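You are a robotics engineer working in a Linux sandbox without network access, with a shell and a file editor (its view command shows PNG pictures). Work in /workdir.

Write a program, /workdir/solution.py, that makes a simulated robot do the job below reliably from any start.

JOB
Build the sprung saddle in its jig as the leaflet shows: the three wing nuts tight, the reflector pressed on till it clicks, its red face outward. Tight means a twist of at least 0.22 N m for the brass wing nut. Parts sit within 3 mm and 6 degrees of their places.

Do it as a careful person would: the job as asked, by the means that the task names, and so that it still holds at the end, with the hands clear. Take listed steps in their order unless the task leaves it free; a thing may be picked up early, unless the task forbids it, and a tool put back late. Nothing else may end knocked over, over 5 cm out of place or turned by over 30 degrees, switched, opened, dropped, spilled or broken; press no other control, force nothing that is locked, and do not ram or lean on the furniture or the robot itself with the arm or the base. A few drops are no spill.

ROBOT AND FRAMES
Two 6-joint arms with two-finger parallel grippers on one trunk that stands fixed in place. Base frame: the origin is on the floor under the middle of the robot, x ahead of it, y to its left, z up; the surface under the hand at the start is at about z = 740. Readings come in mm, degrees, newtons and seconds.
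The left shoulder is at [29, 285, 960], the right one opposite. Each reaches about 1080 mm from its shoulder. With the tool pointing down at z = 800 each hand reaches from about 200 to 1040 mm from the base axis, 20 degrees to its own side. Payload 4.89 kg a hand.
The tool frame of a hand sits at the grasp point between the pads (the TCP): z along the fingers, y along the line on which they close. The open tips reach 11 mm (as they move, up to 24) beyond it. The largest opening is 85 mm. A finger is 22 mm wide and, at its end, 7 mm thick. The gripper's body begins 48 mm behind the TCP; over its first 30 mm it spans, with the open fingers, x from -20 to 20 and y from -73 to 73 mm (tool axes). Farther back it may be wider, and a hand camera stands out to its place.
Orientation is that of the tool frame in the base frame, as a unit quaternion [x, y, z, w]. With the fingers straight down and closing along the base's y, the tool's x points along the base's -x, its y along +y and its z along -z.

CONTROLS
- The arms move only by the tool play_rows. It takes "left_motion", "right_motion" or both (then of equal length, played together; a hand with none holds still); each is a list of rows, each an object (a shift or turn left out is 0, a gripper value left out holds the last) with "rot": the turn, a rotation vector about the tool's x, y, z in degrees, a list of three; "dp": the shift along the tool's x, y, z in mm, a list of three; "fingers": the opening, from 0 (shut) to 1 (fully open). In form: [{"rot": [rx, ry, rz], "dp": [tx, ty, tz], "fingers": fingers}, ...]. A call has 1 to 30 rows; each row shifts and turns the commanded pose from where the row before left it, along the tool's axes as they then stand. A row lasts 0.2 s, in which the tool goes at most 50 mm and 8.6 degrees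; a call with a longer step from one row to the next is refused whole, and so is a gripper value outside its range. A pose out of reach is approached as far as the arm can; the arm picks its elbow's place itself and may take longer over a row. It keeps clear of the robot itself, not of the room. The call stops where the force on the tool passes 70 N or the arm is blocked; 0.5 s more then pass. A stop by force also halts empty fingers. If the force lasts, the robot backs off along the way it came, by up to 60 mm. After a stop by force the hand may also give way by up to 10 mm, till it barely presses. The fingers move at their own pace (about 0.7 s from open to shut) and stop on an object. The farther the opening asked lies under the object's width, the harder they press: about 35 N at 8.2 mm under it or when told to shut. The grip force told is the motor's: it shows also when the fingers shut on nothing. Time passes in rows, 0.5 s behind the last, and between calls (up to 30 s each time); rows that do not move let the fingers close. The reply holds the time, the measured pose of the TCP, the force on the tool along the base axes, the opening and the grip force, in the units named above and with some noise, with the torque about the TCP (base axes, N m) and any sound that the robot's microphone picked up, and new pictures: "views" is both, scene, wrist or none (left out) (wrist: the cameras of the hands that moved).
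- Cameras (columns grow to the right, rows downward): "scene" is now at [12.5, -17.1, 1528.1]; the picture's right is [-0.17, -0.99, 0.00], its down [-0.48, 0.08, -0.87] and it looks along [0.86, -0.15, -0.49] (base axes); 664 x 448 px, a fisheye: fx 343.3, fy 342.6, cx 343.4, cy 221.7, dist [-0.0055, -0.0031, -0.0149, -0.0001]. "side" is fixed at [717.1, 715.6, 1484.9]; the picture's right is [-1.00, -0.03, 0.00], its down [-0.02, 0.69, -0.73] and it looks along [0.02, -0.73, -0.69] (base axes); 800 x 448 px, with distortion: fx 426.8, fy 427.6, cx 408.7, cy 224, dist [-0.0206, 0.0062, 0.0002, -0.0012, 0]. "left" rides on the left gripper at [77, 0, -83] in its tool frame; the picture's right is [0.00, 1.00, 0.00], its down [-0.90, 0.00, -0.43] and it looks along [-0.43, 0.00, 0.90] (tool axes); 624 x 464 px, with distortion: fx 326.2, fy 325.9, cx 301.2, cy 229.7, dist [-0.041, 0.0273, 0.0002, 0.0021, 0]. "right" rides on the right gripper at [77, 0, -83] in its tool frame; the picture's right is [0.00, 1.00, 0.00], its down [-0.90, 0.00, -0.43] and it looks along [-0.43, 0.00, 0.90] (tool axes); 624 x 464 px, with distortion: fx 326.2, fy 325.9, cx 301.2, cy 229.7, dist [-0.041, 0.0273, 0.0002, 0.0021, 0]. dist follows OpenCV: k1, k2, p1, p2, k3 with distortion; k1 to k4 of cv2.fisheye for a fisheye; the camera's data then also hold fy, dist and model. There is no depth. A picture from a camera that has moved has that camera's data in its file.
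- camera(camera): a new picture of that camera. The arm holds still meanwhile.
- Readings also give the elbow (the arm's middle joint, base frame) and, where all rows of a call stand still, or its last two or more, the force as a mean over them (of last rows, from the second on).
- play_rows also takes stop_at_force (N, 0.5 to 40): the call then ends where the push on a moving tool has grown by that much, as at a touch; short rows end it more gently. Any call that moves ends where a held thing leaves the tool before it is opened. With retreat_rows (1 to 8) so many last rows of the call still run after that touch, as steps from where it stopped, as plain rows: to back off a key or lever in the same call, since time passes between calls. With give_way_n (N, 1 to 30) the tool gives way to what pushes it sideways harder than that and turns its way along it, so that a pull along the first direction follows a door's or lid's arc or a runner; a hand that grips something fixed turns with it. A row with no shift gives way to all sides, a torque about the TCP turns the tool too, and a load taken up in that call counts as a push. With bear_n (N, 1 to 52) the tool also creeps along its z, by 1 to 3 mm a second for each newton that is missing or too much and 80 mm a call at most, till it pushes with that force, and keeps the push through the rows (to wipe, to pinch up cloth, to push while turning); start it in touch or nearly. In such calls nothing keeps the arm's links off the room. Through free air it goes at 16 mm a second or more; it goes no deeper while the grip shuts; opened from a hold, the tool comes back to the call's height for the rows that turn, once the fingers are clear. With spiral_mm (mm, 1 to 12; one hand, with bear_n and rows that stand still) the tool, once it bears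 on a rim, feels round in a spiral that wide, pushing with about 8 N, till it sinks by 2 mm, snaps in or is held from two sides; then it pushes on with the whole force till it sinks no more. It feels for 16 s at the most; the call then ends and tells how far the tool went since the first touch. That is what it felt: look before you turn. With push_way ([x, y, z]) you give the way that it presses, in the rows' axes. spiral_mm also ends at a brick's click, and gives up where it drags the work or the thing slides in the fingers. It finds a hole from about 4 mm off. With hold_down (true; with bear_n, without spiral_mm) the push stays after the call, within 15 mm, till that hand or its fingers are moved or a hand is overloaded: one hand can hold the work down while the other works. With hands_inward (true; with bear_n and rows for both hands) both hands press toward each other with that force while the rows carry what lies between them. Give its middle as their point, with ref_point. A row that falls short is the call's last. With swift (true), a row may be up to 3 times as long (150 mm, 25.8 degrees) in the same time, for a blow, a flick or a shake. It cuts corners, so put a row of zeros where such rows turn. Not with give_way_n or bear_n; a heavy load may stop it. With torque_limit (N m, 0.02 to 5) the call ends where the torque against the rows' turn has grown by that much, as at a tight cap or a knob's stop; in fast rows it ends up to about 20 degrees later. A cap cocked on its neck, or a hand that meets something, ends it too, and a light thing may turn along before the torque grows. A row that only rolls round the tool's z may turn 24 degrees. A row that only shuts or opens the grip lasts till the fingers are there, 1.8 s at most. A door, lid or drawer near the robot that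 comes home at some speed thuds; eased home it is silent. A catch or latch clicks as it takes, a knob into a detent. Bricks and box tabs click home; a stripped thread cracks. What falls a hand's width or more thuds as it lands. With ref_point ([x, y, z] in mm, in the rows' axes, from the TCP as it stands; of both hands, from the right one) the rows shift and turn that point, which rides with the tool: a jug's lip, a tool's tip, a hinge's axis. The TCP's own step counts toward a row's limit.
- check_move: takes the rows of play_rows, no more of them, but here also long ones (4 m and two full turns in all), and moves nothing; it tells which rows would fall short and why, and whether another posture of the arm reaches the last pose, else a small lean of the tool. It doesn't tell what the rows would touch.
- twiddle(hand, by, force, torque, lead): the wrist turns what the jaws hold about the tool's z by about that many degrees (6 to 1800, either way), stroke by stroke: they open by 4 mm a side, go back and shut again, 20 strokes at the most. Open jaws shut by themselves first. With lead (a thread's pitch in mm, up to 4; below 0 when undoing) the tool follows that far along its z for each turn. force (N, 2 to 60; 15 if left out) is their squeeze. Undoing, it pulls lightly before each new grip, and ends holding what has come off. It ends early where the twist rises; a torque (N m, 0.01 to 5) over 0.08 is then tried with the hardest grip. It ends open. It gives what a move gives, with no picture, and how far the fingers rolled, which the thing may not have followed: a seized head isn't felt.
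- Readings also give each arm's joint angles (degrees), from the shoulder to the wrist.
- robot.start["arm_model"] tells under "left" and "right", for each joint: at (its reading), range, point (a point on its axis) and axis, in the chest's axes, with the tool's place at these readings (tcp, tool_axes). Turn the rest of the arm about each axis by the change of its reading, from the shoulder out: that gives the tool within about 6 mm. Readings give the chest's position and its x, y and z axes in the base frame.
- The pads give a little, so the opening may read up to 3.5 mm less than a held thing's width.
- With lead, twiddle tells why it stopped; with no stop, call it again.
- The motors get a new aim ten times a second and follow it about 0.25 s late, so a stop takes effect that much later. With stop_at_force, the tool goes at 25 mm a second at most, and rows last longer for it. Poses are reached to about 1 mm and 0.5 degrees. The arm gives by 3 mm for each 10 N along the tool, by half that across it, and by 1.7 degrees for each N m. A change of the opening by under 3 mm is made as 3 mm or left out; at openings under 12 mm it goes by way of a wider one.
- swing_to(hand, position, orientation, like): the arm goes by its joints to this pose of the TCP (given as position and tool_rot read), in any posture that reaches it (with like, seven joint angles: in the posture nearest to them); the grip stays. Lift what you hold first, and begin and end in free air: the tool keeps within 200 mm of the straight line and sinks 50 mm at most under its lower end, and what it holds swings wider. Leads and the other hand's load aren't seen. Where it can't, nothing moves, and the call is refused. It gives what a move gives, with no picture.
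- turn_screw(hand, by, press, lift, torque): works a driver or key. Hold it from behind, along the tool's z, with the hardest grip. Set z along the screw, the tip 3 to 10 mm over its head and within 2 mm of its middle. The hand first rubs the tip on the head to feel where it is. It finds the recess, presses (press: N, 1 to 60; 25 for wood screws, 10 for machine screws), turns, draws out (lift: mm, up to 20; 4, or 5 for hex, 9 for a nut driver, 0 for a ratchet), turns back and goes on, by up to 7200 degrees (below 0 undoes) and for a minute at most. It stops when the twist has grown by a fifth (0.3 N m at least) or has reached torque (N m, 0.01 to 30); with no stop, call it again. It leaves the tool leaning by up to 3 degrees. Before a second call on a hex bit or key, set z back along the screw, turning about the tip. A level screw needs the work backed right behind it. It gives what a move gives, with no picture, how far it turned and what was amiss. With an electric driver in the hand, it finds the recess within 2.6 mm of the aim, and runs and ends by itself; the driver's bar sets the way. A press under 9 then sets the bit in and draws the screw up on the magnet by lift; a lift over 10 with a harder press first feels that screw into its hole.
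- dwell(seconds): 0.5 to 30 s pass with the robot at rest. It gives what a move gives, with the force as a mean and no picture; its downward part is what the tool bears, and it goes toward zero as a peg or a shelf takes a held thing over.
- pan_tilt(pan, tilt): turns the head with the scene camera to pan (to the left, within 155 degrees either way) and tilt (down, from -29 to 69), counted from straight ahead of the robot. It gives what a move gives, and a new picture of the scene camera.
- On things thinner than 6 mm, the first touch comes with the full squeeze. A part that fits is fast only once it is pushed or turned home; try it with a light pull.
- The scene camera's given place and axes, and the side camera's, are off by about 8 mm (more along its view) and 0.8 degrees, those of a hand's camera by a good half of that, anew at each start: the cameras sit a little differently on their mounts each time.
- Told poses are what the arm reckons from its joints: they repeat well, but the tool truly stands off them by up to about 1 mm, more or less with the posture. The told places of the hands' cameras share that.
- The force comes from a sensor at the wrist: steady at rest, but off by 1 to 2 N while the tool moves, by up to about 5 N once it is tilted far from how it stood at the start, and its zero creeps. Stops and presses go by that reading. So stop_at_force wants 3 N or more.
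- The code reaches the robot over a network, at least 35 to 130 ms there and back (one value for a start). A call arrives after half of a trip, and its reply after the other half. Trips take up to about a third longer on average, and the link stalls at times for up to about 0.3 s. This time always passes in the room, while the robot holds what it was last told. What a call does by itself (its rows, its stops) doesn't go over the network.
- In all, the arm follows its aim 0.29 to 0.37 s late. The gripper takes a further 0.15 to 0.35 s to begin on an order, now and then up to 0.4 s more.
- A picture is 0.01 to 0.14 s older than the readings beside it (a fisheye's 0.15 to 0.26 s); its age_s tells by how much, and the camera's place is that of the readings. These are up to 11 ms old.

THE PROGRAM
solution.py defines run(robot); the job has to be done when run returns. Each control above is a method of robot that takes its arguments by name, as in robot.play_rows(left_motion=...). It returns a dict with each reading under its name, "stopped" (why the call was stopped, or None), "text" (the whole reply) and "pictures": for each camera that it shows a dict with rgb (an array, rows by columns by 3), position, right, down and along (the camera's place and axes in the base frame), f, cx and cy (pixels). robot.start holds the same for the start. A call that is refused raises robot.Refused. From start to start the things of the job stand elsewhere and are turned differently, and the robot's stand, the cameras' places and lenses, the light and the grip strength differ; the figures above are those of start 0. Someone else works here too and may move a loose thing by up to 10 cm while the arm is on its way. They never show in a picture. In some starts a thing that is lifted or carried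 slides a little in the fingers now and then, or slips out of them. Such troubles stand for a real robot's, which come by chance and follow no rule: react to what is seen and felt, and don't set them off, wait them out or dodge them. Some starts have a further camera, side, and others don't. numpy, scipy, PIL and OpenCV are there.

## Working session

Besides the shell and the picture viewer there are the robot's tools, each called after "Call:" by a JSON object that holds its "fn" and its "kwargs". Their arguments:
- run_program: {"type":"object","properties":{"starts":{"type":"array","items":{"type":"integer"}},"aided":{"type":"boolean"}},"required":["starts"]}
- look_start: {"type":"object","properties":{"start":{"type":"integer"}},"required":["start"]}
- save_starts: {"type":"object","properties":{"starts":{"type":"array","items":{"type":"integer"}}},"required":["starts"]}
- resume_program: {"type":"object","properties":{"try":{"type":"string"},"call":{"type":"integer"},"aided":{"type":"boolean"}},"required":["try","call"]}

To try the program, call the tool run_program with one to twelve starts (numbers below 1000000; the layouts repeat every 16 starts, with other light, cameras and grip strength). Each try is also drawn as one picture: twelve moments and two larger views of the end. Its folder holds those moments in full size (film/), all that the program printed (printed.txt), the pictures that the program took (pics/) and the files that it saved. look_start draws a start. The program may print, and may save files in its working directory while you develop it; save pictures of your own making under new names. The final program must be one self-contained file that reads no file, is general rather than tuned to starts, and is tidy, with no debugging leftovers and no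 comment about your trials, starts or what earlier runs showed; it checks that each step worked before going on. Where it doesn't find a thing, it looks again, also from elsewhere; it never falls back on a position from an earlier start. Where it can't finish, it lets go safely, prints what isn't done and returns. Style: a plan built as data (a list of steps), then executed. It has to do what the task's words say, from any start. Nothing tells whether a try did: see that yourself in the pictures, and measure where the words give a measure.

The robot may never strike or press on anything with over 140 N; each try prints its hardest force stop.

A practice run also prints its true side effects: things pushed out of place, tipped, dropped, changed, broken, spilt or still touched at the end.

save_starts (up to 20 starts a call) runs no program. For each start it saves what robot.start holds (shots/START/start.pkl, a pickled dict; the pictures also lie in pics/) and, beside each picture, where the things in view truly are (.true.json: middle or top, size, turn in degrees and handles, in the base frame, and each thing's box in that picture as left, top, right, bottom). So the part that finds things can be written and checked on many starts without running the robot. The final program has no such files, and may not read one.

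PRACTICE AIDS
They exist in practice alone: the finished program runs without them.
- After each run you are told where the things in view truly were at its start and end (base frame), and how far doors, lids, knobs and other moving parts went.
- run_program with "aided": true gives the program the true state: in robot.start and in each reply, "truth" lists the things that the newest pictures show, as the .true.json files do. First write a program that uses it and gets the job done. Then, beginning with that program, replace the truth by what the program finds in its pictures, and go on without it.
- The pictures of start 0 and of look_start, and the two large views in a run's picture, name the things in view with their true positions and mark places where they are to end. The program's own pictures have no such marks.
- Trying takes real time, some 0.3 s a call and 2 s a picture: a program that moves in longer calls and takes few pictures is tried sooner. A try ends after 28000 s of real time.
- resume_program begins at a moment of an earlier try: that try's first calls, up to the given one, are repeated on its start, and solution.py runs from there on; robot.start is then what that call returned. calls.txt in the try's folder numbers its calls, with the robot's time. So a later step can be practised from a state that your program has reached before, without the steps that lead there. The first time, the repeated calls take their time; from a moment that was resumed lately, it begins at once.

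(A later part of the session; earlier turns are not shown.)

```bash
cd /workdir; cat dev/src/55_plans.py dev/src/58_steps.py
```

```text
# ---------------------------------------------------------------- room for the hand

def box_points(xs, ys, zs, spacing):
    points = lattice(*(np.linspace(a, b, int(np.ceil((b - a) / spacing)) + 1) for a, b in (xs, ys, zs)))
    return points[np.any((points == points.min(0)) | (points == points.max(0)), 1)]


@lru_cache(None)
def hand_points(opening):
    """Points on the fingers, and on the rest of the hand."""
    tip, y = tip_reach(opening), opening / 2
    finger = np.r_[box_points((-11, 11), (y, y + 7), (tip - 38, tip - 2), 3.8), box_points((-9, 9), (y, y + 7), (tip, tip), 3.8),
                   box_points((-7.5, 7.5), (y + 7, y + 13), (tip - 42, tip - 7), 5)]
    half = np.r_[box_points((-14, 14), (y, y + 30), (-55, tip - 43), 10), box_points((-20, 20), (0, 73), (-80, -48), 10),
                 box_points((-14, 14), (y + 30, y + 31 + (42.5 - y) / 2), (-55, tip - 58), 10)]
    back = np.r_[box_points((36, 95), (-22, 22), (-125, -80), 10), box_points((-57, -42), (-16, 16), (-120, -82), 11),
                 box_points((-38, 38), (-38, 38), (-190, -82), 13)]
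    return np.r_[finger, finger * [1, -1, 1]], np.r_[half, half * [1, -1, 1], back]


class Relief:
    """How high all things stand, widened by several margins."""

    def __init__(self, bench, without=None, saddle=True):
        heights = bench.fixtures.copy()
        for solid, pose in bench.solids(without)[0 if saddle else len(bench.assembly()):]:
            stamp(heights, solid, pose)
        self.tight, self.loose, self.roomy = (cv2.dilate(heights, disc(radius)) for radius in (1, 3, 7))
        self.wide = cv2.dilate(heights, np.ones((55, 55)))

    @staticmethod
    def sunk(heights, pose, points):
        points = carry(pose, points)
        return (heights[cells(points)] - points[:, 2]).max()

    def rise(self, arm, pose, opening):
        """How far the hand has to be raised from this pose to touch nothing."""
        tips, body = hand_points(round(opening))
        return max(self.sunk(self.tight, pose, tips) + 1.5, self.sunk(self.loose, pose, body) + 4,
                   self.sunk(self.wide, UPRIGHT, arm.joints(pose)) + 62)

    def spare(self, arm, pose, width, room):
        """How far above this pose the hand has to stay to hold a thing and to let it go."""
        return max(0, self.rise(arm, pose, width), self.rise(arm, pose, width + room))

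    def crowding(self, pose, opening):
        """What it costs that the hand comes near to things."""
        tips, body = hand_points(round(opening))
        return sum(np.clip(self.sunk(heights, pose, points) + gap, 0, 6)
                   for heights, points, gap in ((self.loose, tips, 0), (self.roomy, body, 10)))

    def route(self, arm, goal, opening):
        """Poses that lead up, across just over all that stands in the way, and down to the goal."""
        points = np.concatenate([p for width in (arm.width, opening) for p in hand_points(round(width))])
        if arm.load:
            points = np.r_[points, carry(arm.load.held, arm.load.thing.solid.points)]
        way = arm.between(arm.aim, goal, np.linspace(0, 1, 12 + int(apart(arm.aim[:3, 3], goal[:3, 3]) / 15)))
        rises = [max(self.sunk(self.roomy, pose, points) + 14, self.sunk(self.wide, UPRIGHT, arm.joints(pose)) + 75)
                 for pose in way]
        if max(rises) <= 0:
            return [goal]
        top, legs = max(pose[2, 3] + rise for pose, rise in zip(way, rises)), []
        for end in (arm.aim, goal):
            high = raised(end, max(0, top - end[2, 3]))
            near = arm.drawn_in(high)
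            legs.append([] if top <= end[2, 3] else [high] if near is high else [raised(end, min(50, top - end[2, 3])), near])
        return legs[0] + legs[1][::-1] + [goal]


# ---------------------------------------------------------------- grips, and where they lead

# How a part can be gripped: the turns of the closing line about the part's z; the width there; the heights of what
# the pads bear on; the heights to aim at; up to what lean of the hand the part can be fitted from this grip; the
# opening to ask for (rubber is only pinched); how far sideways the pads' contacts lie and spread; by how much the
# width may turn out otherwise; and the frame in the part that all this refers to.
Grip = namedtuple("Grip", "spins width band anchors most_lean asked skew breadth slack frame",
                  defaults=(42, 0, 0, 0, 5, UPRIGHT))
ALL_ROUND = range(0, 360, 15)
GRIPS = {
    "buffer": [Grip(ALL_ROUND, 23.9, (1, 9), (5,), asked=19.0)],
    "seat": [Grip(ALL_ROUND, 40.0, (1, 8), (4.5,), asked=34.0)],
    "spacer": [Grip(ALL_ROUND, 17.8, (0, 54), (42, 27))],
    "spring": [Grip(ALL_ROUND, 33.4, (0, 47), (33, 24), 37)],
    "cup": [Grip(ALL_ROUND, 37.9, (4.4, 11.2), (8,))],
    "frame": [Grip(ALL_ROUND, 29.0, (4, 34), (20,))],
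    "nut": [Grip((0, 180), 18.8, (1, 12), (10,), 22), Grip((90, 270), 38.0, (11, 21), (16,), -1, breadth=1.5),
            Grip((70, 110, 250, 290), 37.0, (11, 21), (16,), -1, skew=6.3, breadth=1.5)],
    "post": [Grip(ALL_ROUND, 21.9, (0, 104), (88, 52))],
    "collar": [Grip(ALL_ROUND, 33.9, (1, 13), (7,))],
    "reflector": [Grip((90, 270), 16.0, (3, 28), (20, 15), 32, breadth=8), Grip((0, 180), 43.0, (1, 29), (15,), -1, breadth=5)],
}
TOPPLES = {"seat": 75, "cup": 60, "buffer": 45, "collar": 45, "nut": 35, "spring": 10}  # lands upright from this tilt
HOVER, DETOUR, FIRST_TWIST = 55.0, 40.0, 110.0

Pick = namedtuple("Pick", "cost arm grip hand opening way")  # way: the poses that lead to the grip
Put = namedtuple("Put", "cost hand spare spin")
Move = namedtuple("Move", "cost pick load put")


class Load:
    """A thing in a hand; held is its pose in the tool frame."""

    def __init__(self, thing, grip, held):
        self.thing, self.grip, self.held = thing, grip, held

    def follow(self, arm):
        """Tells whether the fingers still hold the thing. A nut that they squeeze askew across its wings
        rolls, rising off the ground, till they bear on its hub."""
        hub = GRIPS["nut"][0]
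        if self.thing.kind == "nut" and self.grip.breadth and abs(arm.width - hub.width) < 3:
            rolled = min((self.held @ turn(Z, roll) for roll in range(-70, 71, 5)), key=lambda held: abs(abs(held[1, 0]) - 0.3))
            self.grip, self.held = hub, shift(*7 * arm.pose[2, :3] * (1, 0, 1)) @ rolled
        return abs(arm.width - self.grip.width) < self.grip.slack and arm.squeeze > 1


def plain_pose(thing):
    """Of the poses in which the thing looks the same, the most upright; a round one gets a level y axis."""
    pose = thing.pose
    if thing.kind in ENDS_ALIKE and pose[2, 2] < 0:
        pose = pose @ about(thing.solid.middle, UPSIDE_DOWN)
    if thing.kind in ROUND:
        pose = pose @ turn(Z, heading(pose[2, :2]) if abs(pose[2, 2]) < 0.997 else -heading(pose[:3, 0]))
    return pose


def bearing_length(grip, place):
    """How much of what the pads can bear on they cover, in mm; place is the grip's frame in the tool frame."""
    contacts = lattice((-grip.skew, grip.skew), (-grip.breadth, 0, grip.breadth), np.arange(*grip.band) + 0.5)
    contacts = carry(place, np.c_[contacts[:, 0] + contacts[:, 1], 0 * contacts[:, 0], contacts[:, 2]])
    depth = tip_reach(grip.width) - contacts[:, 2]
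    covered = np.clip(np.min([11.5 - np.abs(contacts[:, 0]), depth + 0.5, 37 - depth], 0) / 3, 0, 1)
    return covered.reshape(2, -1).sum(1).min() / 3


def rough_grips(thing):
    """Yields level grips on a thing as it lies, across where it is narrower than nearby; it may turn in them."""
    frames = [turn(Z, heading(thing.pose[:3, 2]) + yaw) for yaw in range(0, 180, 15)]
    clouds = [carry(inverse(frame) @ thing.pose, thing.solid.points) for frame in frames]
    widths = np.ptp(clouds, axis=1)[:, 1]
    for frame, cloud, width, nearby in zip(frames, clouds, widths, np.minimum(np.roll(widths, 1), np.roll(widths, -1))):
        low, high = cloud.min(0), cloud.max(0)
        if width < min(nearby + 2.5, WIDEST - 20):
            yield Grip((0, 180), width, np.array([-1, 1]) * (high - low)[2] / 4, (0,), -1, slack=width - 2.5,
                       frame=inverse(thing.pose) @ frame @ shift(*(low + high) / 2))


def picks(arms, thing, grips, around, beside, approach):
    """Yields ways to grip the thing, each after the least that it and all later ones can cost.
    approach(arm, hand, grip, opening) gives the way to a grip, if there is one."""
    options = []
    poses, upright = [thing.pose], thing.pose[2, 2] > 0.5
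    if thing.kind in ENDS_ALIKE and not upright:
        poses.append(thing.pose @ about(thing.solid.middle, UPSIDE_DOWN))
    leans = [*range(-180, 180, 10), *(-25, -15, -5, 5, 15, 25) * (thing.kind == "nut")]
    for pose, grip in product(poses, [grip for grip in grips if not grip.skew or abs(thing.pose[2, 2]) < 0.3]):
        for spin, lean in product(grip.spins, leans):
            frame = pose @ grip.frame @ turn(Z, spin)
            hand = frame @ shift(z=grip.anchors[0]) @ turn(Y, -lean) @ DOWN @ shift(z=8 - tip_reach(grip.width))
            if hand[2, 2] < -0.5 and abs(hand[2, 1]) < 0.45:
                tilt = 0.3 * lean_of(hand) + 30 * abs(hand[2, 1]) + 0.5 * (grip.slack - 5)
                options += [(tilt + arm.strain(hand) + arm.strain(raised(hand, HOVER)) + 0.01 * angle(hand[:3, 0], arm.aim[:3, 0]),
                             arm, grip, pose, frame, hand) for arm in arms]
    for least, arm, grip, pose, frame, plain in sorted(options, key=lambda option: option[0]):
        if least == np.inf:
            return
        up, best = unit(Z - plain[2, 1] * plain[:3, 1]), None
        for graze, anchor, side, gap in product((0, 1.5), grip.anchors, (0, 4, -4, 8, -8), (18, 10)):
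            cost = least + 4 * graze + 0.4 * abs(side) + 0.5 * (18 - gap) + 3 * (anchor != grip.anchors[0])
            hand = shift(*frame[:3, 2] * (anchor - grip.anchors[0])) @ plain @ shift(x=side)
            if best and cost >= best.cost or thing.kind == "nut" and grip.most_lean > 0 and abs(side) > 4:
                continue
            rise = max(0, max(around.rise(arm, hand, grip.width + gap), beside.rise(arm, hand, grip.width)) - graze)
            hand = shift(*up * rise / up[2]) @ hand
            bearing = bearing_length(grip, inverse(hand) @ frame)
            if bearing > 2.5 and beside.rise(arm, hand, grip.width + gap) < 0.5 + graze:
                cost += 60 / min(bearing, 12) - 5 + beside.crowding(hand, grip.width + gap)
                cost += 0.2 * apart(carry(hand, tip_reach(grip.width) * Z - 8 * Z), thing.middle) * (thing.kind != "frame")
                way = (not best or cost < best.cost) and approach(arm, hand, grip, grip.width + gap)
                if way:
                    best = Pick(cost, arm, grip, hand, grip.width + gap, way)
        if best:
            yield least, best, Load(thing, grip, inverse(best.hand) @ pose)


def plain_picks(arms, bench, thing):
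    """The grips that the hand comes straight down to."""
    top = carry(thing.pose, thing.solid.points)[:, 2].max()
    return picks(arms, thing, GRIPS[thing.kind], Relief(bench), Relief(bench, thing),
                 lambda arm, hand, *_: [raised(hand, max(HOVER, top + 50 - hand[2, 3]))])


def tight_picks(arms, bench, thing):
    """The grips on a thing that fell in among the saddle's parts, for which the hand goes in along its fingers."""
    saddle = cKDTree(np.concatenate([carry(pose, solid.points) for solid, pose in bench.assembly()]))
    relief, beside = Relief(bench, thing), Relief(bench, thing, saddle=False)
    core = carry(thing.pose, thing.solid.core)

    def near(pose, points, gap):
        return saddle.query(carry(pose, points), distance_upper_bound=gap)[0].min() < gap

    def approach(arm, hand, grip, opening):
        tips, body = map(np.concatenate, zip(hand_points(round(opening)), hand_points(round(grip.width))))
        load = carry(inverse(hand), core)
        for lifted in (raised(hand, lift) for lift in (3, 14) if not near(hand, body, 5)):
            for back in range(0, 200, 7):
                pose = lifted @ shift(z=-back)
                if (near(pose, body, 5) or near(pose, tips, 2.5) or near(pose, load, 1.5) or arm.strain(pose) == np.inf
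                        or max(beside.rise(arm, pose, opening), beside.sunk(beside.tight, pose, load)) > 0):
                    break
                if back > 50 and max(relief.rise(arm, pose, opening), relief.sunk(relief.loose, pose, load)) < -15:
                    return [pose, lifted]
        return None
    return picks(arms, thing, [*GRIPS[thing.kind], *rough_grips(thing)], Relief(bench, saddle=False), beside, approach)


def viewing_pose(hand):
    """From a pose over the stud, one from which the camera sees the stud past the part."""
    back = np.clip(25 + np.degrees(np.arcsin(hand[2, 0])), 0, 40)
    return shift(*-back * unit(hand[:2, 0]), 25) @ hand


def fitting(arm, load, step, shell, relief):
    """The best way for this hand to bring its load to the step's place, if there is one."""
    goal, back, best = shell @ step.place, inverse(load.held), None
    lean = lean_of(goal @ back)
    if lean > load.grip.most_lean:
        return None
    depth = step.entry - step.place[2, 3]
    for spin in ALL_ROUND if step.kind in ROUND or step.kind == "nut" else [0]:
        hand = goal @ turn(Z, spin) @ back
        poses = [hand, raised(hand, depth + 4), viewing_pose(raised(hand, max(depth, STUD_TOP - step.place[2, 3])))]
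        if step.kind == "nut":
            poses = poses[1:] + [raised(goal @ turn(Z, spin - share * FIRST_TWIST) @ back, depth) for share in (0.5, 1)]
            if arm.posture(poses[-1])[1] < arm.posture(hand)[1]:
                continue
        cost = 0.3 * lean + sum(map(arm.strain, poses))
        if cost < (best.cost if best else np.inf):
            spare = relief.spare(arm, hand, load.grip.width, 10)
            cost += 0.1 * spare + relief.crowding(raised(hand, spare), load.grip.width + 10)
            if spare <= step.fall and (not best or cost < best.cost):
                best = Put(cost, hand, spare, spin)
    return best


def free_spot(bench, relief, solid):
    """A bare place on the table that both hands reach well."""
    room = cv2.distanceTransform(np.uint8((relief.tight < bench.table + 3) & bench.zone), cv2.DIST_L2, 5).ravel() * CELL
    worth = np.minimum(room, solid.radius + 70) - 0.15 * np.linalg.norm(MAP - (620, bench.shell[1, 3] / 2), axis=1)
    return np.r_[MAP[worth.argmax()], bench.table]


def setting(arm, load, bench, relief, spot):
    """The best way for this hand to set its load down on the spot, upright if it can."""
    thing, best = load.thing, None
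    for lean in sorted(range(-60, 61, 5), key=abs):
        attitude = hand_pose((0, 0, 0), 0, lean)
        tilt = angle((attitude @ load.held)[:3, 2], Z)
        least = 0.3 * (abs(lean) + tilt) + (tilt > TOPPLES.get(thing.kind, 0) + 3) * (60 + 2 * abs(wrap(tilt, 90)))
        if best and least >= best.cost:
            continue
        attitude = shift(*spot - carry(attitude @ load.held, thing.solid.middle)) @ attitude
        attitude = shift(*bench.rested(thing.solid, attitude @ load.held)[0]) @ attitude
        for yaw in ALL_ROUND:
            hand = about(spot, turn(Z, yaw)) @ attitude
            cost = least + arm.strain(hand) + arm.strain(raised(hand, HOVER))
            if cost < (best.cost if best else np.inf):
                spare = max(0, relief.spare(arm, hand, load.grip.width, 14) - 1)
                cost += 3 * spare + 80 * (spare > 4) + relief.crowding(raised(hand, spare), load.grip.width + 14)
                if not best or cost < best.cost:
                    best = Put(cost, hand, spare, yaw)
    return best


def plan_move(arms, bench, thing, step):
    """How to grip the thing and put it on the step's place; with no put, it first goes to a free spot."""
    thing.pose = plain_pose(thing)
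    beside, best = Relief(bench, thing), Move(np.inf, None, None, None)
    spot, detour = free_spot(bench, beside, thing.solid), DETOUR * (1 + thing.moves)
    for source in (plain_picks, tight_picks):
        for least, pick, load in source(arms, bench, thing) if not best.pick else []:
            if least >= best.cost:
                break
            put = pick.cost < best.cost and fitting(pick.arm, load, step, bench.shell, beside)
            if put and pick.cost + put.cost < best.cost:
                best = Move(pick.cost + put.cost, pick, load, put)
            put = pick.cost + detour < best.cost and setting(pick.arm, load, bench, beside, spot)
            if put and pick.cost + put.cost + detour < best.cost:
                best = Move(pick.cost + put.cost + detour, pick, load, None)
    return best


# ---------------------------------------------------------------- the plan

# place: where the part ends, in the shell's frame; entry: the height at which its foot meets what guides it;
# fall: how far it may slide down by itself; host: what it has to be lined up with; finish: how it is made fast.
Step = namedtuple("Step", "name kind place entry fall host finish")


def on_stud(kind, stud, height, entry=STUD_TOP, fall=35, finish="release"):
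    return Step(f"{kind} on the {stud} stud", kind, shift(*STUDS[stud], height), entry, fall, "shell", finish)


REAR = ("rear right", "rear left")
PLAN = [
    on_stud("buffer", "nose", SHELL_FLOOR),
    *[on_stud("seat", stud, SHELL_FLOOR) for stud in REAR],
    on_stud("spacer", "nose", 13.0),
    *[on_stud("spring", stud, 11.6, entry=16.2, fall=0) for stud in REAR],
    *[on_stud("cup", stud, 54.7, fall=15) for stud in REAR],
    Step("frame on the studs", "frame", shift(z=67.0), STUD_TOP, 5, "shell", "release"),
    *[on_stud("buffer", stud, 70.0, fall=10) for stud in STUDS],
    *[on_stud("nut", stud, 80.0, fall=8, finish="screw") for stud in STUDS],
    Step("post in the socket", "post", shift(z=70.0), 101.0, 10, "frame", "release"),
    Step("collar on the socket", "collar", shift(z=101.0), 174.8, 35, "post", "release"),
    Step("reflector on the tab", "reflector", shift(TAB_X, 0, 70.4), 67.0 + TAB_TOP, 0, "frame", "click"),
]
```

```bash
cd /workdir; cat dev/src/60_work.py; cat dev/tail.py
```

```text
# ---------------------------------------------------------------- doing the steps

TABLE, ATTEMPTS = 740.0, 8
PITCH, TIGHT, WING_ROOM, STROKE_END, PRESS = 1.25, 0.5, 52.0, 15.0, 36.0
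HOST_SLACK = {"frame": (1.5, 1.5, 0.5, 0.1, 0.1, 1), "post": (1.5, 1.5, 0.5, 1, 1, 0.1)}
SWEEP = np.array([(560, 420), (560, 110), (720, 260), (850, 110), (850, 420)])
SLANTS = [(0, 0), (25, 50), (-25, -30), (50, 20), (10, 80), (-45, 10), (35, -20), (-10, 40)]  # a sweep's yaw and shift
PECKS = [(0, 0), (0, 0), (1.6, 0), (-1.6, 0), (0, 1.6), (0, -1.6), (3.2, 0), (-3.2, 0)]


def gaze(point, yaw, distance=70.0, lean=10.0):
    """A hand pose whose camera sees the point aslant, ahead of the fingers."""
    return hand_pose(point, yaw, lean) @ shift(distance / 3, 0, -distance)


def stance(arm, point, ahead):
    """The most upright pose in which the arm has the point on its tool's axis, so far ahead of the TCP."""
    poses = [hand_pose(point, heading(point - arm.base), lean) @ shift(z=-ahead) for lean in range(31)]
    return next((pose for pose in poses if arm.strain(raised(pose, 25)) < np.inf), poses[-1])


def slot_evidence(pose, views):
    """By how much the reflector's foot is darker at the slot than beside it, above zero for a slot."""
    inside, beside = (carry(pose, lattice([-0.7, 0, 0.7], ys, [0])) for ys in (range(-5, 6), (-17, -15, -13, 13, 15, 17)))
    views = [view for view in views if angle(view.eye - pose[:3, 3], -pose[:3, 2]) < 68 and view.shows(beside).all()]
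    shades = [[sample(view.rgb, view.project(points)).mean() + 5 for points in (beside, inside)] for view in views]
    return sum(np.log(plain / slot) - 0.15 for plain, slot in shades)


class Fitter:
    def __init__(self, robot):
        self.arms = [Arm(robot, name) for name in ("left", "right")]
        self.bench, self.busy, self.lost, self.slants = None, self.arms[0], None, iter(SLANTS)

    # ---- moving about

    def rest(self, arm):
        pose = hand_pose((440, 540 * arm.side, 1000))
        if apart(arm.aim[:3, 3], pose[:3, 3]) > 10:
            arm.go(*Relief(self.bench).route(arm, pose, arm.width) if self.bench else [pose])

    def travel(self, arm, goal, opening=None, look=False):
        """Brings a hand to a pose over all that is in the way, with the other one at rest."""
        if arm is not self.busy:
            self.rest(self.busy)
            self.busy = arm
        way = Relief(self.bench).route(arm, goal, opening or arm.width) if self.bench else [goal]
        return arm.go(*way, opening=opening, look=look)

    def view_from(self, arm, pose, opening=WIDEST):
        """A view from this pose, or from the nearest one that is clear and within reach."""
        pose, relief = arm.drawn_in(pose), self.bench and Relief(self.bench)
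        while relief and relief.rise(arm, pose, opening) > -15:
            pose = arm.drawn_in(raised(pose, 5))
        return self.travel(arm, pose, opening, look=True)

    # ---- finding things

    def calibrate(self, arm):
        """Finds the shell and where the arm's camera truly sits; returns the shell's pose and the views."""
        views = []
        for x in (590, 700, 500):
            views += [self.view_from(arm, hand_pose((x, arm.side * y, 1000)), opening)
                      for y, opening in ((450, 85), (290, 30), (130, 55))]
            middle = find_red(views, TABLE)[0] if find_mount(arm, views) > 0.2 else None
            if middle is None:
                continue
            close = [self.view_from(arm, hand_pose((*middle + (x, arm.side * y), TABLE + 180), yaw), opening)
                     for x, y, yaw, opening in ((-90, 90, 0, 85), (20, 60, 0, 30), (-20, 20, 60, 55), (-20, -20, -60, 85))]
            views += close
            shell = find_shell(close, TABLE)
            if shell is not None:
                trim_mount(arm, views, shell)
                shell, share = fit(SHELL, shell, close, (3, 3, 3, 0.05, 0.05, 1))
                if share > 0.45:
                    return shell, views
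        raise Trouble("the saddle's shell is not in sight")

    def sweep(self, arm, spots, yaw=0):
        return [self.view_from(arm, hand_pose((x, arm.side * y, 970), yaw * arm.side)) for x, y in spots]

    def survey(self):
        """Finds the jig and the parts, with both hands' cameras brought to agree."""
        views, shells = [], []
        self.rest(self.arms[1])
        for arm in self.arms:
            shell, own = self.calibrate(arm)
            own += self.sweep(arm, ((850, 190), (850, 430), (720, 430)))
            shells.append(shell)
            arm.offset = (shells[0] - shell)[:3, 3]
            for view in own:
                view.hand = shift(*arm.offset) @ view.hand
            arm.pose, arm.aim = (shift(*arm.offset) @ pose for pose in (arm.pose, arm.aim))
            views += own
        self.bench = Bench(shells[0], views)
        self.bench.search(views)

    def look_round(self):
        """Yields sets of views: of where a thing was lost, into the shell, and all over the bench."""
        if self.lost is not None:
            spot, self.lost = np.r_[self.lost[:2], self.bench.table], None
            arm = min(self.arms, key=lambda arm: apart(arm.base, spot) - 100 * (arm is self.busy))
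            yield [self.view_from(arm, gaze(spot + (x, y, 0), yaw, 170, 0))
                   for x, y, yaw in ((-50, 50, -20), (-50, -50, 20), (60, 0, 0))]
        yield [self.view_from(self.busy, gaze(self.bench.shell[:3, 3], yaw, 150, 15)) for yaw in (-65, -20, 20, 65)]
        for yaw, lag in islice(self.slants, 2):
            for arm in sorted(self.arms, key=lambda arm: arm is not self.busy):
                yield self.sweep(arm, SWEEP - lag, yaw)

    def take_stock(self, kind):
        """Looks for the parts that are missing; faint signs count only after all the views. If there is still
        none of this kind, a mistaken thing may be masking it, so all are sought anew."""
        bench, views, rounds = self.bench, [], self.look_round()
        while bench.missing() and (more := next(rounds, None)):
            views += more
            bench.search(views)
        if bench.missing():
            bench.search(views, least_gain=0)
        if all(thing.kind != kind for thing in bench.things):
            bench.things, bench.doubted = [], []
            bench.search(views, least_gain=0)

    def doubt(self, thing):
        """Gives up what is believed of a thing, so that it is sought anew."""
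        self.bench.things.remove(thing)
        self.bench.doubted += [thing] * (not thing.moves)
        self.lost = thing.middle

    def inspect(self, pick, thing):
        """Looks closely at a thing on the way to it and betters its pose; tells whether it is still there."""
        arm, bench, hover = pick.arm, self.bench, pick.way[0]
        side = np.copysign(70, (arm.aim - hover)[:3, 3] @ hover[:3, 1])
        views = [self.view_from(arm, pose, pick.opening) for pose in (raised(hover @ shift(y=side), 20), hover)]
        cover = bench.solids(thing)
        seen = max(bench.judge(Thing(thing.kind, thing.pose), views, cover, (3, 3, 1, 4, 4, 8)),
                   bench.identify(thing.kind, thing.spot, views, cover), key=lambda seen: seen.gain)
        gone = fit(seen.solid, seen.pose, views[1:], (0.1,) * 6, (1.5,), cover)[1] < 0.12
        if gone or not seen.likely and seen.share < 0.38:
            self.doubt(thing)
            return False
        if bench.settle(seen, 120 / seen.solid.radius):
            bench.judge(seen, views, cover, (2, 2, 0.1, 0.1, 0.1, 4))
        thing.pose = seen.pose
        if thing.kind == "reflector":
            self.find_slot(arm, thing, views)
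        return True

    def find_slot(self, arm, thing, views):
        """A reflector looks the same upside down but for the slot in its foot."""
        poses = [thing.pose, thing.pose @ about(thing.solid.middle, turn(X, 180))]
        for pose in poses if abs(thing.pose[2, 2]) < 0.7 else []:
            gazes = [gaze(pose[:3, 3], heading(pose[:3, 2]) + off) for off in (0, 20, -20, 40, -40)]
            gazes = [pose for pose in gazes if arm.strain(pose) < np.inf]
            views += [self.view_from(arm, pose) for pose in gazes[:1]]
        thing.pose = max(poses, key=lambda pose: slot_evidence(fit(thing.solid, pose, views, (1, 1, 1, 1, 1, 1))[0], views))

    def refit_shell(self, views, cover=()):
        cover = [*cover, *self.bench.assembly()[1:]]
        self.bench.shell = fit(SHELL, self.bench.shell, views, (2, 2, 0.4, 0.05, 0.05, 0.5), cover=cover)[0]

    def sight(self, arm, step):
        """The pose of the step's part if it is seen on its place or stuck above it, else None."""
        solid, views, yaw = SOLIDS[step.kind], [], np.clip(hand_yaw(arm.aim), -30, 30)
        rises = np.arange(-1, step.entry - step.place[2, 3] + 2, 0.5)
        for off in (0, -np.copysign(50, yaw)):
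            views.append(self.view_from(arm, gaze(carry(self.bench.shell @ step.place, solid.middle), yaw + off)))
            self.refit_shell(views, [(solid, self.bench.shell @ step.place)])
            goal, cover, tries = self.bench.shell @ step.place, self.bench.assembly(), []
            for spin in range(0, 180, 10) if step.kind == "nut" else [0]:
                pose = goal @ turn(Z, spin)
                votes = sum(view.echo(*view.contour(solid, pose, 150, cover)[:2], np.outer(rises, Z)) for view in views)
                votes = votes * (1 - 0.01 * np.minimum(rises, 15))
                tries.append((votes.max(), raised(pose, rises[votes.argmax()])))
            pose, share = fit(solid, max(tries, key=lambda t: t[0])[1], views, (0.6, 0.6, 2, 1, 1, 5), cover=cover)
            if share > 0.3:
                return pose
        return None

    # ---- taking and leaving parts

    def choose(self, step):
        """The best move with a part for this step; one that has come to lie on the shell goes first."""
        self.take_stock(step.kind)
        things = [thing for thing in self.bench.things if thing.kind == step.kind]
        things = [thing for thing in things if self.bench.rim[cells(thing.spot)] < 15] or things
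        moves = [move for move in (plan_move(self.arms, self.bench, thing, step) for thing in things) if move.pick]
        if not moves:
            for thing in things:
                for other in [other for other in self.bench.things if apart(other.middle, thing.middle) < other.solid.radius + 40]:
                    self.doubt(other)
            raise Trouble(f"no {step.kind} is {'within reach' if things else 'in sight'}")
        return min(moves, key=lambda move: move.cost)

    def fetch(self, step):
        """Takes a part in a grip that leads to the step's place, by way of the table if need be."""
        for _ in range(8):
            move = self.choose(step)
            arm, thing = move.pick.arm, move.load.thing
            if self.inspect(move.pick, thing):
                move = plan_move([arm], self.bench, thing, step)
                if move.pick:
                    self.take(move.pick, move.load)
                    if move.put:
                        return move
                    self.set_down(arm)
        raise Trouble(f"no grip on a {step.kind} was found")

    def take(self, pick, load):
        """Feels along the way to the grip and grips; a hand that went in aslant comes out the same way."""
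        arm, passed = pick.arm, []
        self.travel(arm, pick.way[0], pick.opening)
        try:
            for pose in [*pick.way[1:], pick.hand]:
                passed.insert(0, arm.aim)
                if arm.feel(pose, 5, 5) > 3:
                    raise Trouble(f"the fingers met something beside the {load.thing.kind}")
            self.grip(pick, load)
        finally:
            for pose in passed if len(pick.way) > 1 else []:
                arm.feel(pose, 10, 5)

    def grip(self, pick, load):
        arm, thing = pick.arm, load.thing
        with suppress(Trouble):  # a part that turns as the fingers shut may be told as lost
            arm.set_fingers(pick.grip.asked)
        if pick.grip.skew:
            arm.set_fingers(pick.grip.asked)
        if not load.follow(arm):
            self.doubt(thing)
            arm.set_fingers(pick.opening)
            raise Trouble(f"the fingers did not close on the {thing.kind}")
        load.held = shift(*inverse(arm.pose)[:3] @ pick.hand[:, 3] * (1, 0, 1)) @ load.held
        self.bench.things.remove(thing)
        arm.load = load
        for each in self.arms:
            each.heard = ""

    def refit_load(self, arm, view):
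        """Finds how the load sits in the fingers, in which it may have slid and turned, and rubber is squashed."""
        load, solid, cover = arm.load, arm.load.thing.solid, self.bench.solids()
        if solid.main_paint == COIL:  # gleaming coils offer edges everywhere, and tell less than the grip itself
            return
        hand = view.hand @ np.diag([1, arm.width / load.grip.width if load.grip.asked else 1, 1, 1])

        def tried(held, slack):
            def place(x):
                return nudge(x, carry(held, solid.middle)) @ held
            x, share = adjust([(view, solid, lambda x: hand @ place(x))], slack, (7, 5, 3, 2, 1.5, 1.5), cover)
            return share, place(x)
        best = tried(load.held, (2, 1, 0.6, 0.5, 2, 2))
        if best[0] < 0.4:
            slides, tries = lattice(np.arange(-12, 13), [0], np.arange(-12, 13)), []
            for swing, spin in product(range(-48, 49, 4), (-16, -8, 0, 8, 16) if load.thing.kind == "nut" else [0]):
                held = about(tip_reach(arm.width) * Z - 10 * Z, turn(Y, swing)) @ load.held @ turn(Z, spin)
                votes = view.echo(*view.contour(solid, hand @ held, 150)[:2], slides @ view.hand[:3, :3].T)
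                votes *= 1 - 0.008 * np.linalg.norm(slides, axis=1) - 0.002 * abs(swing)
                tries.append((votes.max(), shift(*slides[votes.argmax()]) @ held))
            others = [tried(held, (2, 1, 2, 2, 3, 2)) for _, held in sorted(tries, key=lambda t: -t[0])[:3]]
            best = max([(best[0] + 0.08, best[1]), *others], key=lambda t: t[0])
        load.held = best[1]

    def let_go(self, arm, room=10):
        load, arm.load = arm.load, None
        arm.set_fingers(max(arm.width, load.grip.width if load else 0) + room)
        arm.go(raised(arm.aim, 30))

    def set_down(self, arm):
        """Leaves the load on a free spot of the table, upright if it can."""
        load, bench, relief = arm.load, self.bench, Relief(self.bench)
        thing, spot = load.thing, free_spot(bench, relief, load.thing.solid)
        for look in (True, False):
            put = setting(arm, load, bench, relief, spot)
            if not put:
                raise Trouble(f"there is no way to set the {thing.kind} down")
            view = self.travel(arm, raised(put.hand, 35), look=look)
            if look:
                self.refit_load(arm, view)
        arm.feel(raised(put.hand, put.spare or -5), 3, 3)
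        thing.pose, thing.moves = arm.pose @ load.held, thing.moves + 1
< truncated lines 282-313 >
... stretch > STRETCH + 5 or abs(roll) > ROLL + 5:
                put = fitting(arm, load, step, self.bench.shell, relief)
                if not put:
                    raise Trouble(f"the {step.kind} sits askew in the fingers")
                continue
            arm.go(hand(top + 6))
            height = self.lower(arm, hand(spare or -4), goal, min(spare + 10, entry - 2.5))
            entered = height < entry + 1.5 and self.catch_thread(arm) if step.finish == "screw" else height < entry - 2.5
            if entered:
                return self.let_go(arm)
            if height > entry - 1:
                load.held = shift(*np.clip(entry - height, -6, 6) * arm.pose[2, :3]) @ load.held
            if arm.feel(hand(top + 6), 10, 5) > 3:
                raise Trouble(f"the {step.kind} is caught")
        raise Trouble(f"the {step.kind} does not go on")

    @staticmethod
    def lower(arm, hand, goal, enough):
        """Lowers the load by light touches till it is low enough or sinks no more; returns its height over the goal."""
        before, height = np.inf, 1000.0
        while enough <= height < before - 0.7:
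            arm.feel(hand, 4, 4)
            before, height = height, (inverse(goal) @ arm.pose @ arm.load.held)[2, 3]
        return height

    @staticmethod
    def catch_thread(arm):
        """Gives the nut its first turn under a light push; tells whether it then stands a light pull."""
        held, count = arm.load.held, 14
        arm.play([row(held @ turn(Z, -FIRST_TWIST / count) @ inverse(held))] * count, bear_n=4, push_way=(-held[:3, 2]).tolist())
        low = arm.pose
        arm.feel(raised(low, 6), 7, 1.5)
        caught = arm.pose[2, 3] < low[2, 3] + 3
        if caught:
            arm.go(low)
        return caught

    def screw(self, arm, step, pose):
        """Runs the nut down in half turns and tightens it."""
        x, y, seat = (self.bench.shell @ step.place)[:3, 3]

        def hand(foot, roll):
            upright = stance(arm, np.array([x, y, max(foot, seat + 0.8) + 6]), tip_reach(19) - 3)
            return upright @ turn(Z, roll - arm.posture(upright)[1])
        foot = pose[2, 3]
        roll = wrap(heading(hand(foot, 0)[:3, :3].T @ pose[:3, 0]) - STROKE_END + 90, 180) + STROKE_END - 90
        self.travel(arm, raised(hand(foot, roll), 25), WING_ROOM)
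        if arm.feel(hand(foot, roll), 5, 5) > 3:
            raise Trouble("the fingers met something beside the nut")
        idle = arm.torque[2]
        arm.set_fingers(0)
        for _ in range(30):
            if not 16 < arm.width < 40:
                raise Trouble("the fingers did not close on the nut")
            if arm.play(rolls(STROKE_END - roll, 21, PITCH), torque_limit=0.15):
                for _ in range(14):
                    arm.play(rolls(8, 5) + [STILL] * 2, torque_limit=1.5)
                    if arm.torque[2] - idle > TIGHT:
                        return self.let_go(arm, 32)
            reached = arm.posture(arm.aim)[1]
            foot -= PITCH * (reached - roll) / 360
            roll = reached - 180 * ((reached + ROLL + 2) // 180)
            arm.play([fingers(WING_ROOM)] + arm.rows([hand(foot, reached)], 48) + rolls(roll - reached, 23) + [STILL, fingers(0)])
        raise Trouble("the nut does not get tight")

    def click(self, arm, step, pose):
        """Presses the reflector home with the shut fingers."""
        hand = stance(arm, carry(pose, SOLIDS["reflector"].high[2] * Z), tip_reach(0))
        self.travel(arm, raised(hand, 20), 0.01)
        if not 2 < arm.feel(raised(hand, -6), 4, 3) < 10:
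            raise Trouble("the fingers did not meet the reflector's top")
        idle = arm.force[2] - 2
        while not any("snap" in each.heard for each in self.arms):
            if arm.force[2] - idle > PRESS or arm.aim[2, 3] < hand[2, 3] - 25:
                raise Trouble("the reflector does not click")
            arm.play(arm.rows([raised(arm.aim, -2)], 48) + [STILL] * 2)
        arm.go(raised(hand, 30))

    def secure(self, step):
        """Looks whether the step's part is on its place and makes it fast; tells whether it is home."""
        goal = self.bench.shell @ step.place
        arm = self.busy if step.finish == "release" else min(self.arms, key=lambda arm: (
            round(lean_of(stance(arm, goal[:3, 3] + 6 * Z, 22)) / 3), arm is not self.busy))
        pose = self.sight(arm, step)
        if pose is not None and (step.finish == "screw" or step.finish == "click" and pose[2, 3] < goal[2, 3] + 8):
            getattr(self, step.finish)(arm, step, pose)
            pose = self.sight(arm, step)
        if pose is not None and pose[2, 3] > goal[2, 3] + 3:
            if step.finish == "screw":
                raise Trouble("the nut is not all the way down")
            self.bench.things.append(Thing(step.kind, pose))
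            return False
        return pose is not None

    def recover(self, trouble):
        """Leaves what the busy hand holds in a safe place and brings the hand clear."""
        print("Trouble:", trouble)
        arm = self.busy
        with suppress(Trouble):
            if arm.load and arm.load.follow(arm) and not arm.feel(raised(arm.pose, 25), 8, 4):
                return self.set_down(arm)
        self.lost = arm.pose[:3, 3]
        with suppress(Trouble):
            self.let_go(arm, 20)

    @contextmanager
    def recovering(self):
        try:
            yield
        except Trouble as trouble:
            self.recover(trouble)

    def perform(self, step):
        """Carries out a step, over again where it fails, till its part is seen to be home."""
        placed, self.slants = False, iter(SLANTS)
        for _ in range(ATTEMPTS):
            if not placed:
                with self.recovering():
                    self.insert(self.fetch(step), step)
            placed = True
            with self.recovering():
                placed = self.secure(step)
                if placed:
                    return self.bench.built.append((step.kind, step.place))
        raise Trouble(f"{ATTEMPTS} attempts failed")


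def run(robot):
    fitter, to_do = Fitter(robot), list(PLAN)
    try:
        fitter.survey()
        while to_do:
            fitter.perform(to_do[0])
            print("Done:", to_do.pop(0).name)
    except Trouble as trouble:
        print(f"Stopped ({trouble}). Not done:", "; ".join(step.name for step in to_do))
    with fitter.recovering():
        fitter.rest(fitter.busy)


# ---- development only
import pickle, sys, zlib, base64, traceback, time as _time
np.set_printoptions(precision=2, suppress=True, linewidth=200)
_LOG, _SNAP, _TR, _NOW = [], [], [], {"t": 0, "n": 0, "truth": None}
cv2.setNumThreads(1)
_TRF = open("trace.txt", "w", buffering=1)
def _t(*a): _TRF.write(f"{_NOW['t']:6.1f} c{_NOW['n']:<4d}" + " ".join(str(round(x, 2)) if isinstance(x, float) else str(x) for x in a) + "\n")
def _dump():
    for l in _LOG:
        a = l.pop("a", None)
        if a: l["mount"] = a.mount; l["pose"] = shift(*a.offset - l.pop("offset")) @ l["pose"]
    pickle.dump(dict(views=_LOG, snaps=_SNAP), open("log.pkl", "wb"))
import resource
_T0 = _time.time()
def _use(): return "cpu %.0f real %.0f mem %.0f" % (_time.process_time(), _time.time() - _T0, resource.getrusage(0).ru_maxrss / 1e3)
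def _wrap(owner, name, before=None, after=None):
    get = (lambda: owner[name]) if isinstance(owner, dict) else (lambda: getattr(owner, name))
    f = get()
    def g(*a, **k):
        if before: before(*a, **k)
        r = f(*a, **k)
        if after: after(r, *a, **k)
        return r
    if isinstance(owner, dict): owner[name] = g
    else: setattr(owner, name, staticmethod(g) if isinstance(owner.__dict__[name], staticmethod) else g)
def _read(r, a, reply):
    if reply["time_s"] != _NOW["t"]: _NOW["n"] += 1
    _NOW["t"] = reply["time_s"]
    if reply.get("pictures"): _NOW["truth"] = reply.get("truth")
    if _time.time() - _T0 > 5400 or len(_LOG) > (330 if _DROPS else 220): raise SystemError("development limit")
    if reply.get("heard"): _t("   HEARD", reply["heard"])
    if reply["stopped"] and "grew" not in reply["stopped"] and "as much as was asked" not in reply["stopped"]: _t("   STOP", reply["stopped"][:130])
_wrap(Arm, "read", after=_read)
def _view(r, v, arm, pic):
    st = [f.name for f in traceback.extract_stack() if hasattr(Fitter, f.name) and f.name not in ("travel", "view_from", "__init__")]
    v.k = len(_LOG); b = _NOW.get("F") and _NOW["F"].bench
    _LOG.append(dict(tag=(st or ["-"])[-1], arm=arm.name, pic={k: x for k, x in pic.items() if k != "rgb"}, a=arm, offset=arm.offset, pose=v.hand, width=v.width, t=_NOW["t"], truth=_NOW["truth"],
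                     load=arm.load and (arm.load.thing.kind, arm.load.held), shell=b and b.shell, built=b and len(b.built),
                     things=b and [(t.kind, t.pose) for t in b.things]))
_wrap(View, "__init__", after=_view)
def _adj(r, sights, *a, **k):
    st = [f.name for f in traceback.extract_stack()]
    who = [n for n in st if hasattr(Fitter, n) or n in ("identify", "search", "find_shell")][-1]
    if who not in ("identify", "search", "find_shell", "__init__"): _t("     fit", who, "v%d" % sights[-1][0].k, r[0], float(r[1]))
_wrap(globals(), "adjust", after=_adj)
def _d(t): return f"{t.kind} {t.middle.round(1)} tilt {angle(t.pose[:3,2],Z):.0f}"
def _mv(m): return "none" if not m.pick else f"{m.pick.arm.name} {_d(m.load.thing)} cost {m.cost:.0f} direct {bool(m.put)} lean {lean_of(m.pick.hand):.0f} yaw {hand_yaw(m.pick.hand):.0f} open {m.pick.opening:.0f}"
def _tru(kind, p):
    T = _NOW["truth"]; T = T.get("things", T) if isinstance(T, dict) else T
    c = [np.array(t["centre"]) for t in T or [] if kind in t["name"] and "centre" in t]
    return (p - min(c, key=lambda q: np.linalg.norm(q - p))).round(1) if c else ""
_wrap(Fitter, "choose", after=lambda r, *a: _t("  choose", _mv(r)))
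_wrap(Fitter, "inspect", after=lambda r, s, p, t: _t("  inspect", r, _d(t), _tru(t.kind, t.middle)))
_wrap(Fitter, "take", before=lambda s, p, l: _t("  grip", _mv(Move(p.cost, p, l, None)), "TIGHT" * (len(p.way) > 1)))
_wrap(Fitter, "grip", after=lambda r, s, p, l: _t("   gripped", p.arm.width, p.arm.squeeze, p.arm.force, (p.arm.pose - p.hand)[:3, 3]))
_wrap(Fitter, "refit_load", after=lambda r, s, a, v: _t("   held", a.width, a.squeeze, _tru(a.load.thing.kind, carry(v.hand @ a.load.held, a.load.thing.solid.middle))))
_wrap(Fitter, "sight", after=lambda r, s, a, st: _t("  sight", None if r is None else (r - s.bench.shell @ st.place)[:3, 3]))
_wrap(Fitter, "set_down", before=lambda s, a: _t("  set_down"))
_wrap(Fitter, "recover", before=lambda s, tr: _t("  TROUBLE", tr))
_wrap(Fitter, "take_stock", before=lambda s, k: s.bench.missing() and _t("  MISSING", dict(s.bench.missing())))
_wrap(Bench, "search", after=lambda r, b, v, **k: _t("  search", len(v), k, "left", dict(b.missing()), [_d(t) + " %.2f %.0f" % (t.share, t.gain) for t in b.things[-1:]]))
_wrap(Arm, "feel", after=lambda r, a, g, *x: _t("    feel short", float(r), "F", a.force, "w", a.width, "lean %.0f" % lean_of(g), "at", a.pose[:3, 3].round(1)))
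_wrap(Arm, "play", after=lambda r, a, rows, **o: ("torque_limit" in o or "bear_n" in o) and _t("    twist", r, a.pose[:3, 3].round(1), "F", a.force, "M", a.torque, "w", a.width, "j", a.reply[a.name + "_joint angles"][6]))
_wrap(globals(), "slot_evidence", after=lambda r, p, v: _t("    slot", float(r), p[:3, 2]))
def _snap(s, step):
    b = s.bench; _t("==", step.name, _use())
    _SNAP.append(dict(n=_NOW["n"], t=_NOW["t"], arms=[(a.mount, a.offset, a.aim) for a in s.arms], busy=s.arms.index(s.busy), shell=b.shell, jig=b.jig,
                      clutter=zlib.compress(np.uint16(b.clutter).tobytes()), built=len(b.built), things=[(t.kind, t.pose, t.moves) for t in b.things]))
    _dump()
_wrap(Fitter, "perform", before=_snap)
_wrap(Fitter, "__init__", after=lambda r, s, robot: _NOW.update(F=s))
def _bench(S):
    G = globals(); keep = G["fit"], G["from_above"]
    G["fit"], G["from_above"] = (lambda *a: (S["jig"],)), (lambda *a: np.zeros((*CELLS, 9)))
    b = Bench(S["shell"], []); G["fit"], G["from_above"] = keep
    b.clutter = np.frombuffer(zlib.decompress(S["clutter"]), np.uint16).reshape(CELLS).astype(float)
    b.zone &= b.clutter == 0; b.fixtures = np.maximum(b.fixtures, np.float32(b.table + b.clutter))
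    b.built = [(s.kind, s.place) for s in PLAN[:S["built"]]]
    for k, p, m in S["things"]: b.things.append(Thing(k, p)); b.things[-1].moves = m
    return b
if _RESUME:
    _S = pickle.loads(base64.b64decode(_RESUME))
    def _survey(s):
        s.bench = _bench(_S); s.busy = s.arms[_S["busy"]]; _NOW["n"] = _S["n"]
        for a, (m, o, aim) in zip(s.arms, _S["arms"]): a.mount, a.offset = m, o; a.read(a.reply); a.aim = aim if np.abs(aim - a.pose).max() < 3 else a.pose
        s.busy = min(s.arms, key=lambda a: abs(a.pose[1, 3]))
    Fitter.survey = _survey
if _DROPS:
    _go, _perform = Arm.go, Fitter.perform
    def _dgo(a, *goals, **k):
        if a.load and _NOW.get("drop") and "insert" in [f.name for f in traceback.extract_stack()]:
            _NOW["drop"] = False; rows = a.rows(goals, 48); n = min(len(rows) - 1, int(_NOW["rng"].integers(4, 13)))
            rows = rows[:n + 1]; rows[max(0, n - 2)] = {**fingers(a.width + 14), **rows[max(0, n - 2)]}
            _t("  FORCED DROP", a.load.thing.kind, n)
            a.play(rows + [STILL] * 2)
        return _go(a, *goals, **k)
    def _dperform(s, step):
        rng = _NOW.setdefault("rng", np.random.default_rng(int(abs(s.bench.shell[0, 3]) * 1e4)))
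        _NOW["drop"] = rng.random() < _DROPS * (1.8 if step.kind in ("buffer", "nut", "collar", "reflector") else 0.7)
        try: _perform(s, step)
        except Trouble:
            _print("FAILED", step.name); _t("FAILED", step.name)
            if len(s.bench.built) < 9: raise
            for t in s.bench.things:
                if t.kind == step.kind and apart(t.middle, s.bench.shell[:3, 3]) < 150: s.bench.things.remove(t); break
            s.bench.built.append((step.kind, step.place))
    Arm.go, Fitter.perform, ATTEMPTS = _dgo, _dperform, 5
    def _noscrew(s, arm, step, pose): pass
    _secure = Fitter.secure
    Fitter.secure = lambda s, step: s.sight(s.busy, step) is not None if step.finish == "screw" else _secure(s, step)
    PLAN = [s._replace(place=s.place @ shift(z=9)) if s.finish == "screw" else s for s in PLAN]
_run, _print = run, print
def print(*a):
    if a[0] != "Done:": _print(f"{_NOW['t']:.0f}", *a)
def run(robot):
    global PLAN
    whole = PLAN
    if _RESUME:
        _mk = _bench(_S); globals()["_bench"] = lambda S: _mk
    PLAN = whole[_S["built"] if _RESUME else 0:_UPTO]
    try: _run(robot)
    except Exception: _print(traceback.format_exc()[-1200:]); _t(traceback.format_exc())
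    finally:
        _dump()
        _print("end", _NOW["t"], "built", _NOW["F"].bench and len(_NOW["F"].bench.built), "pictures", len(_LOG), _use())
```

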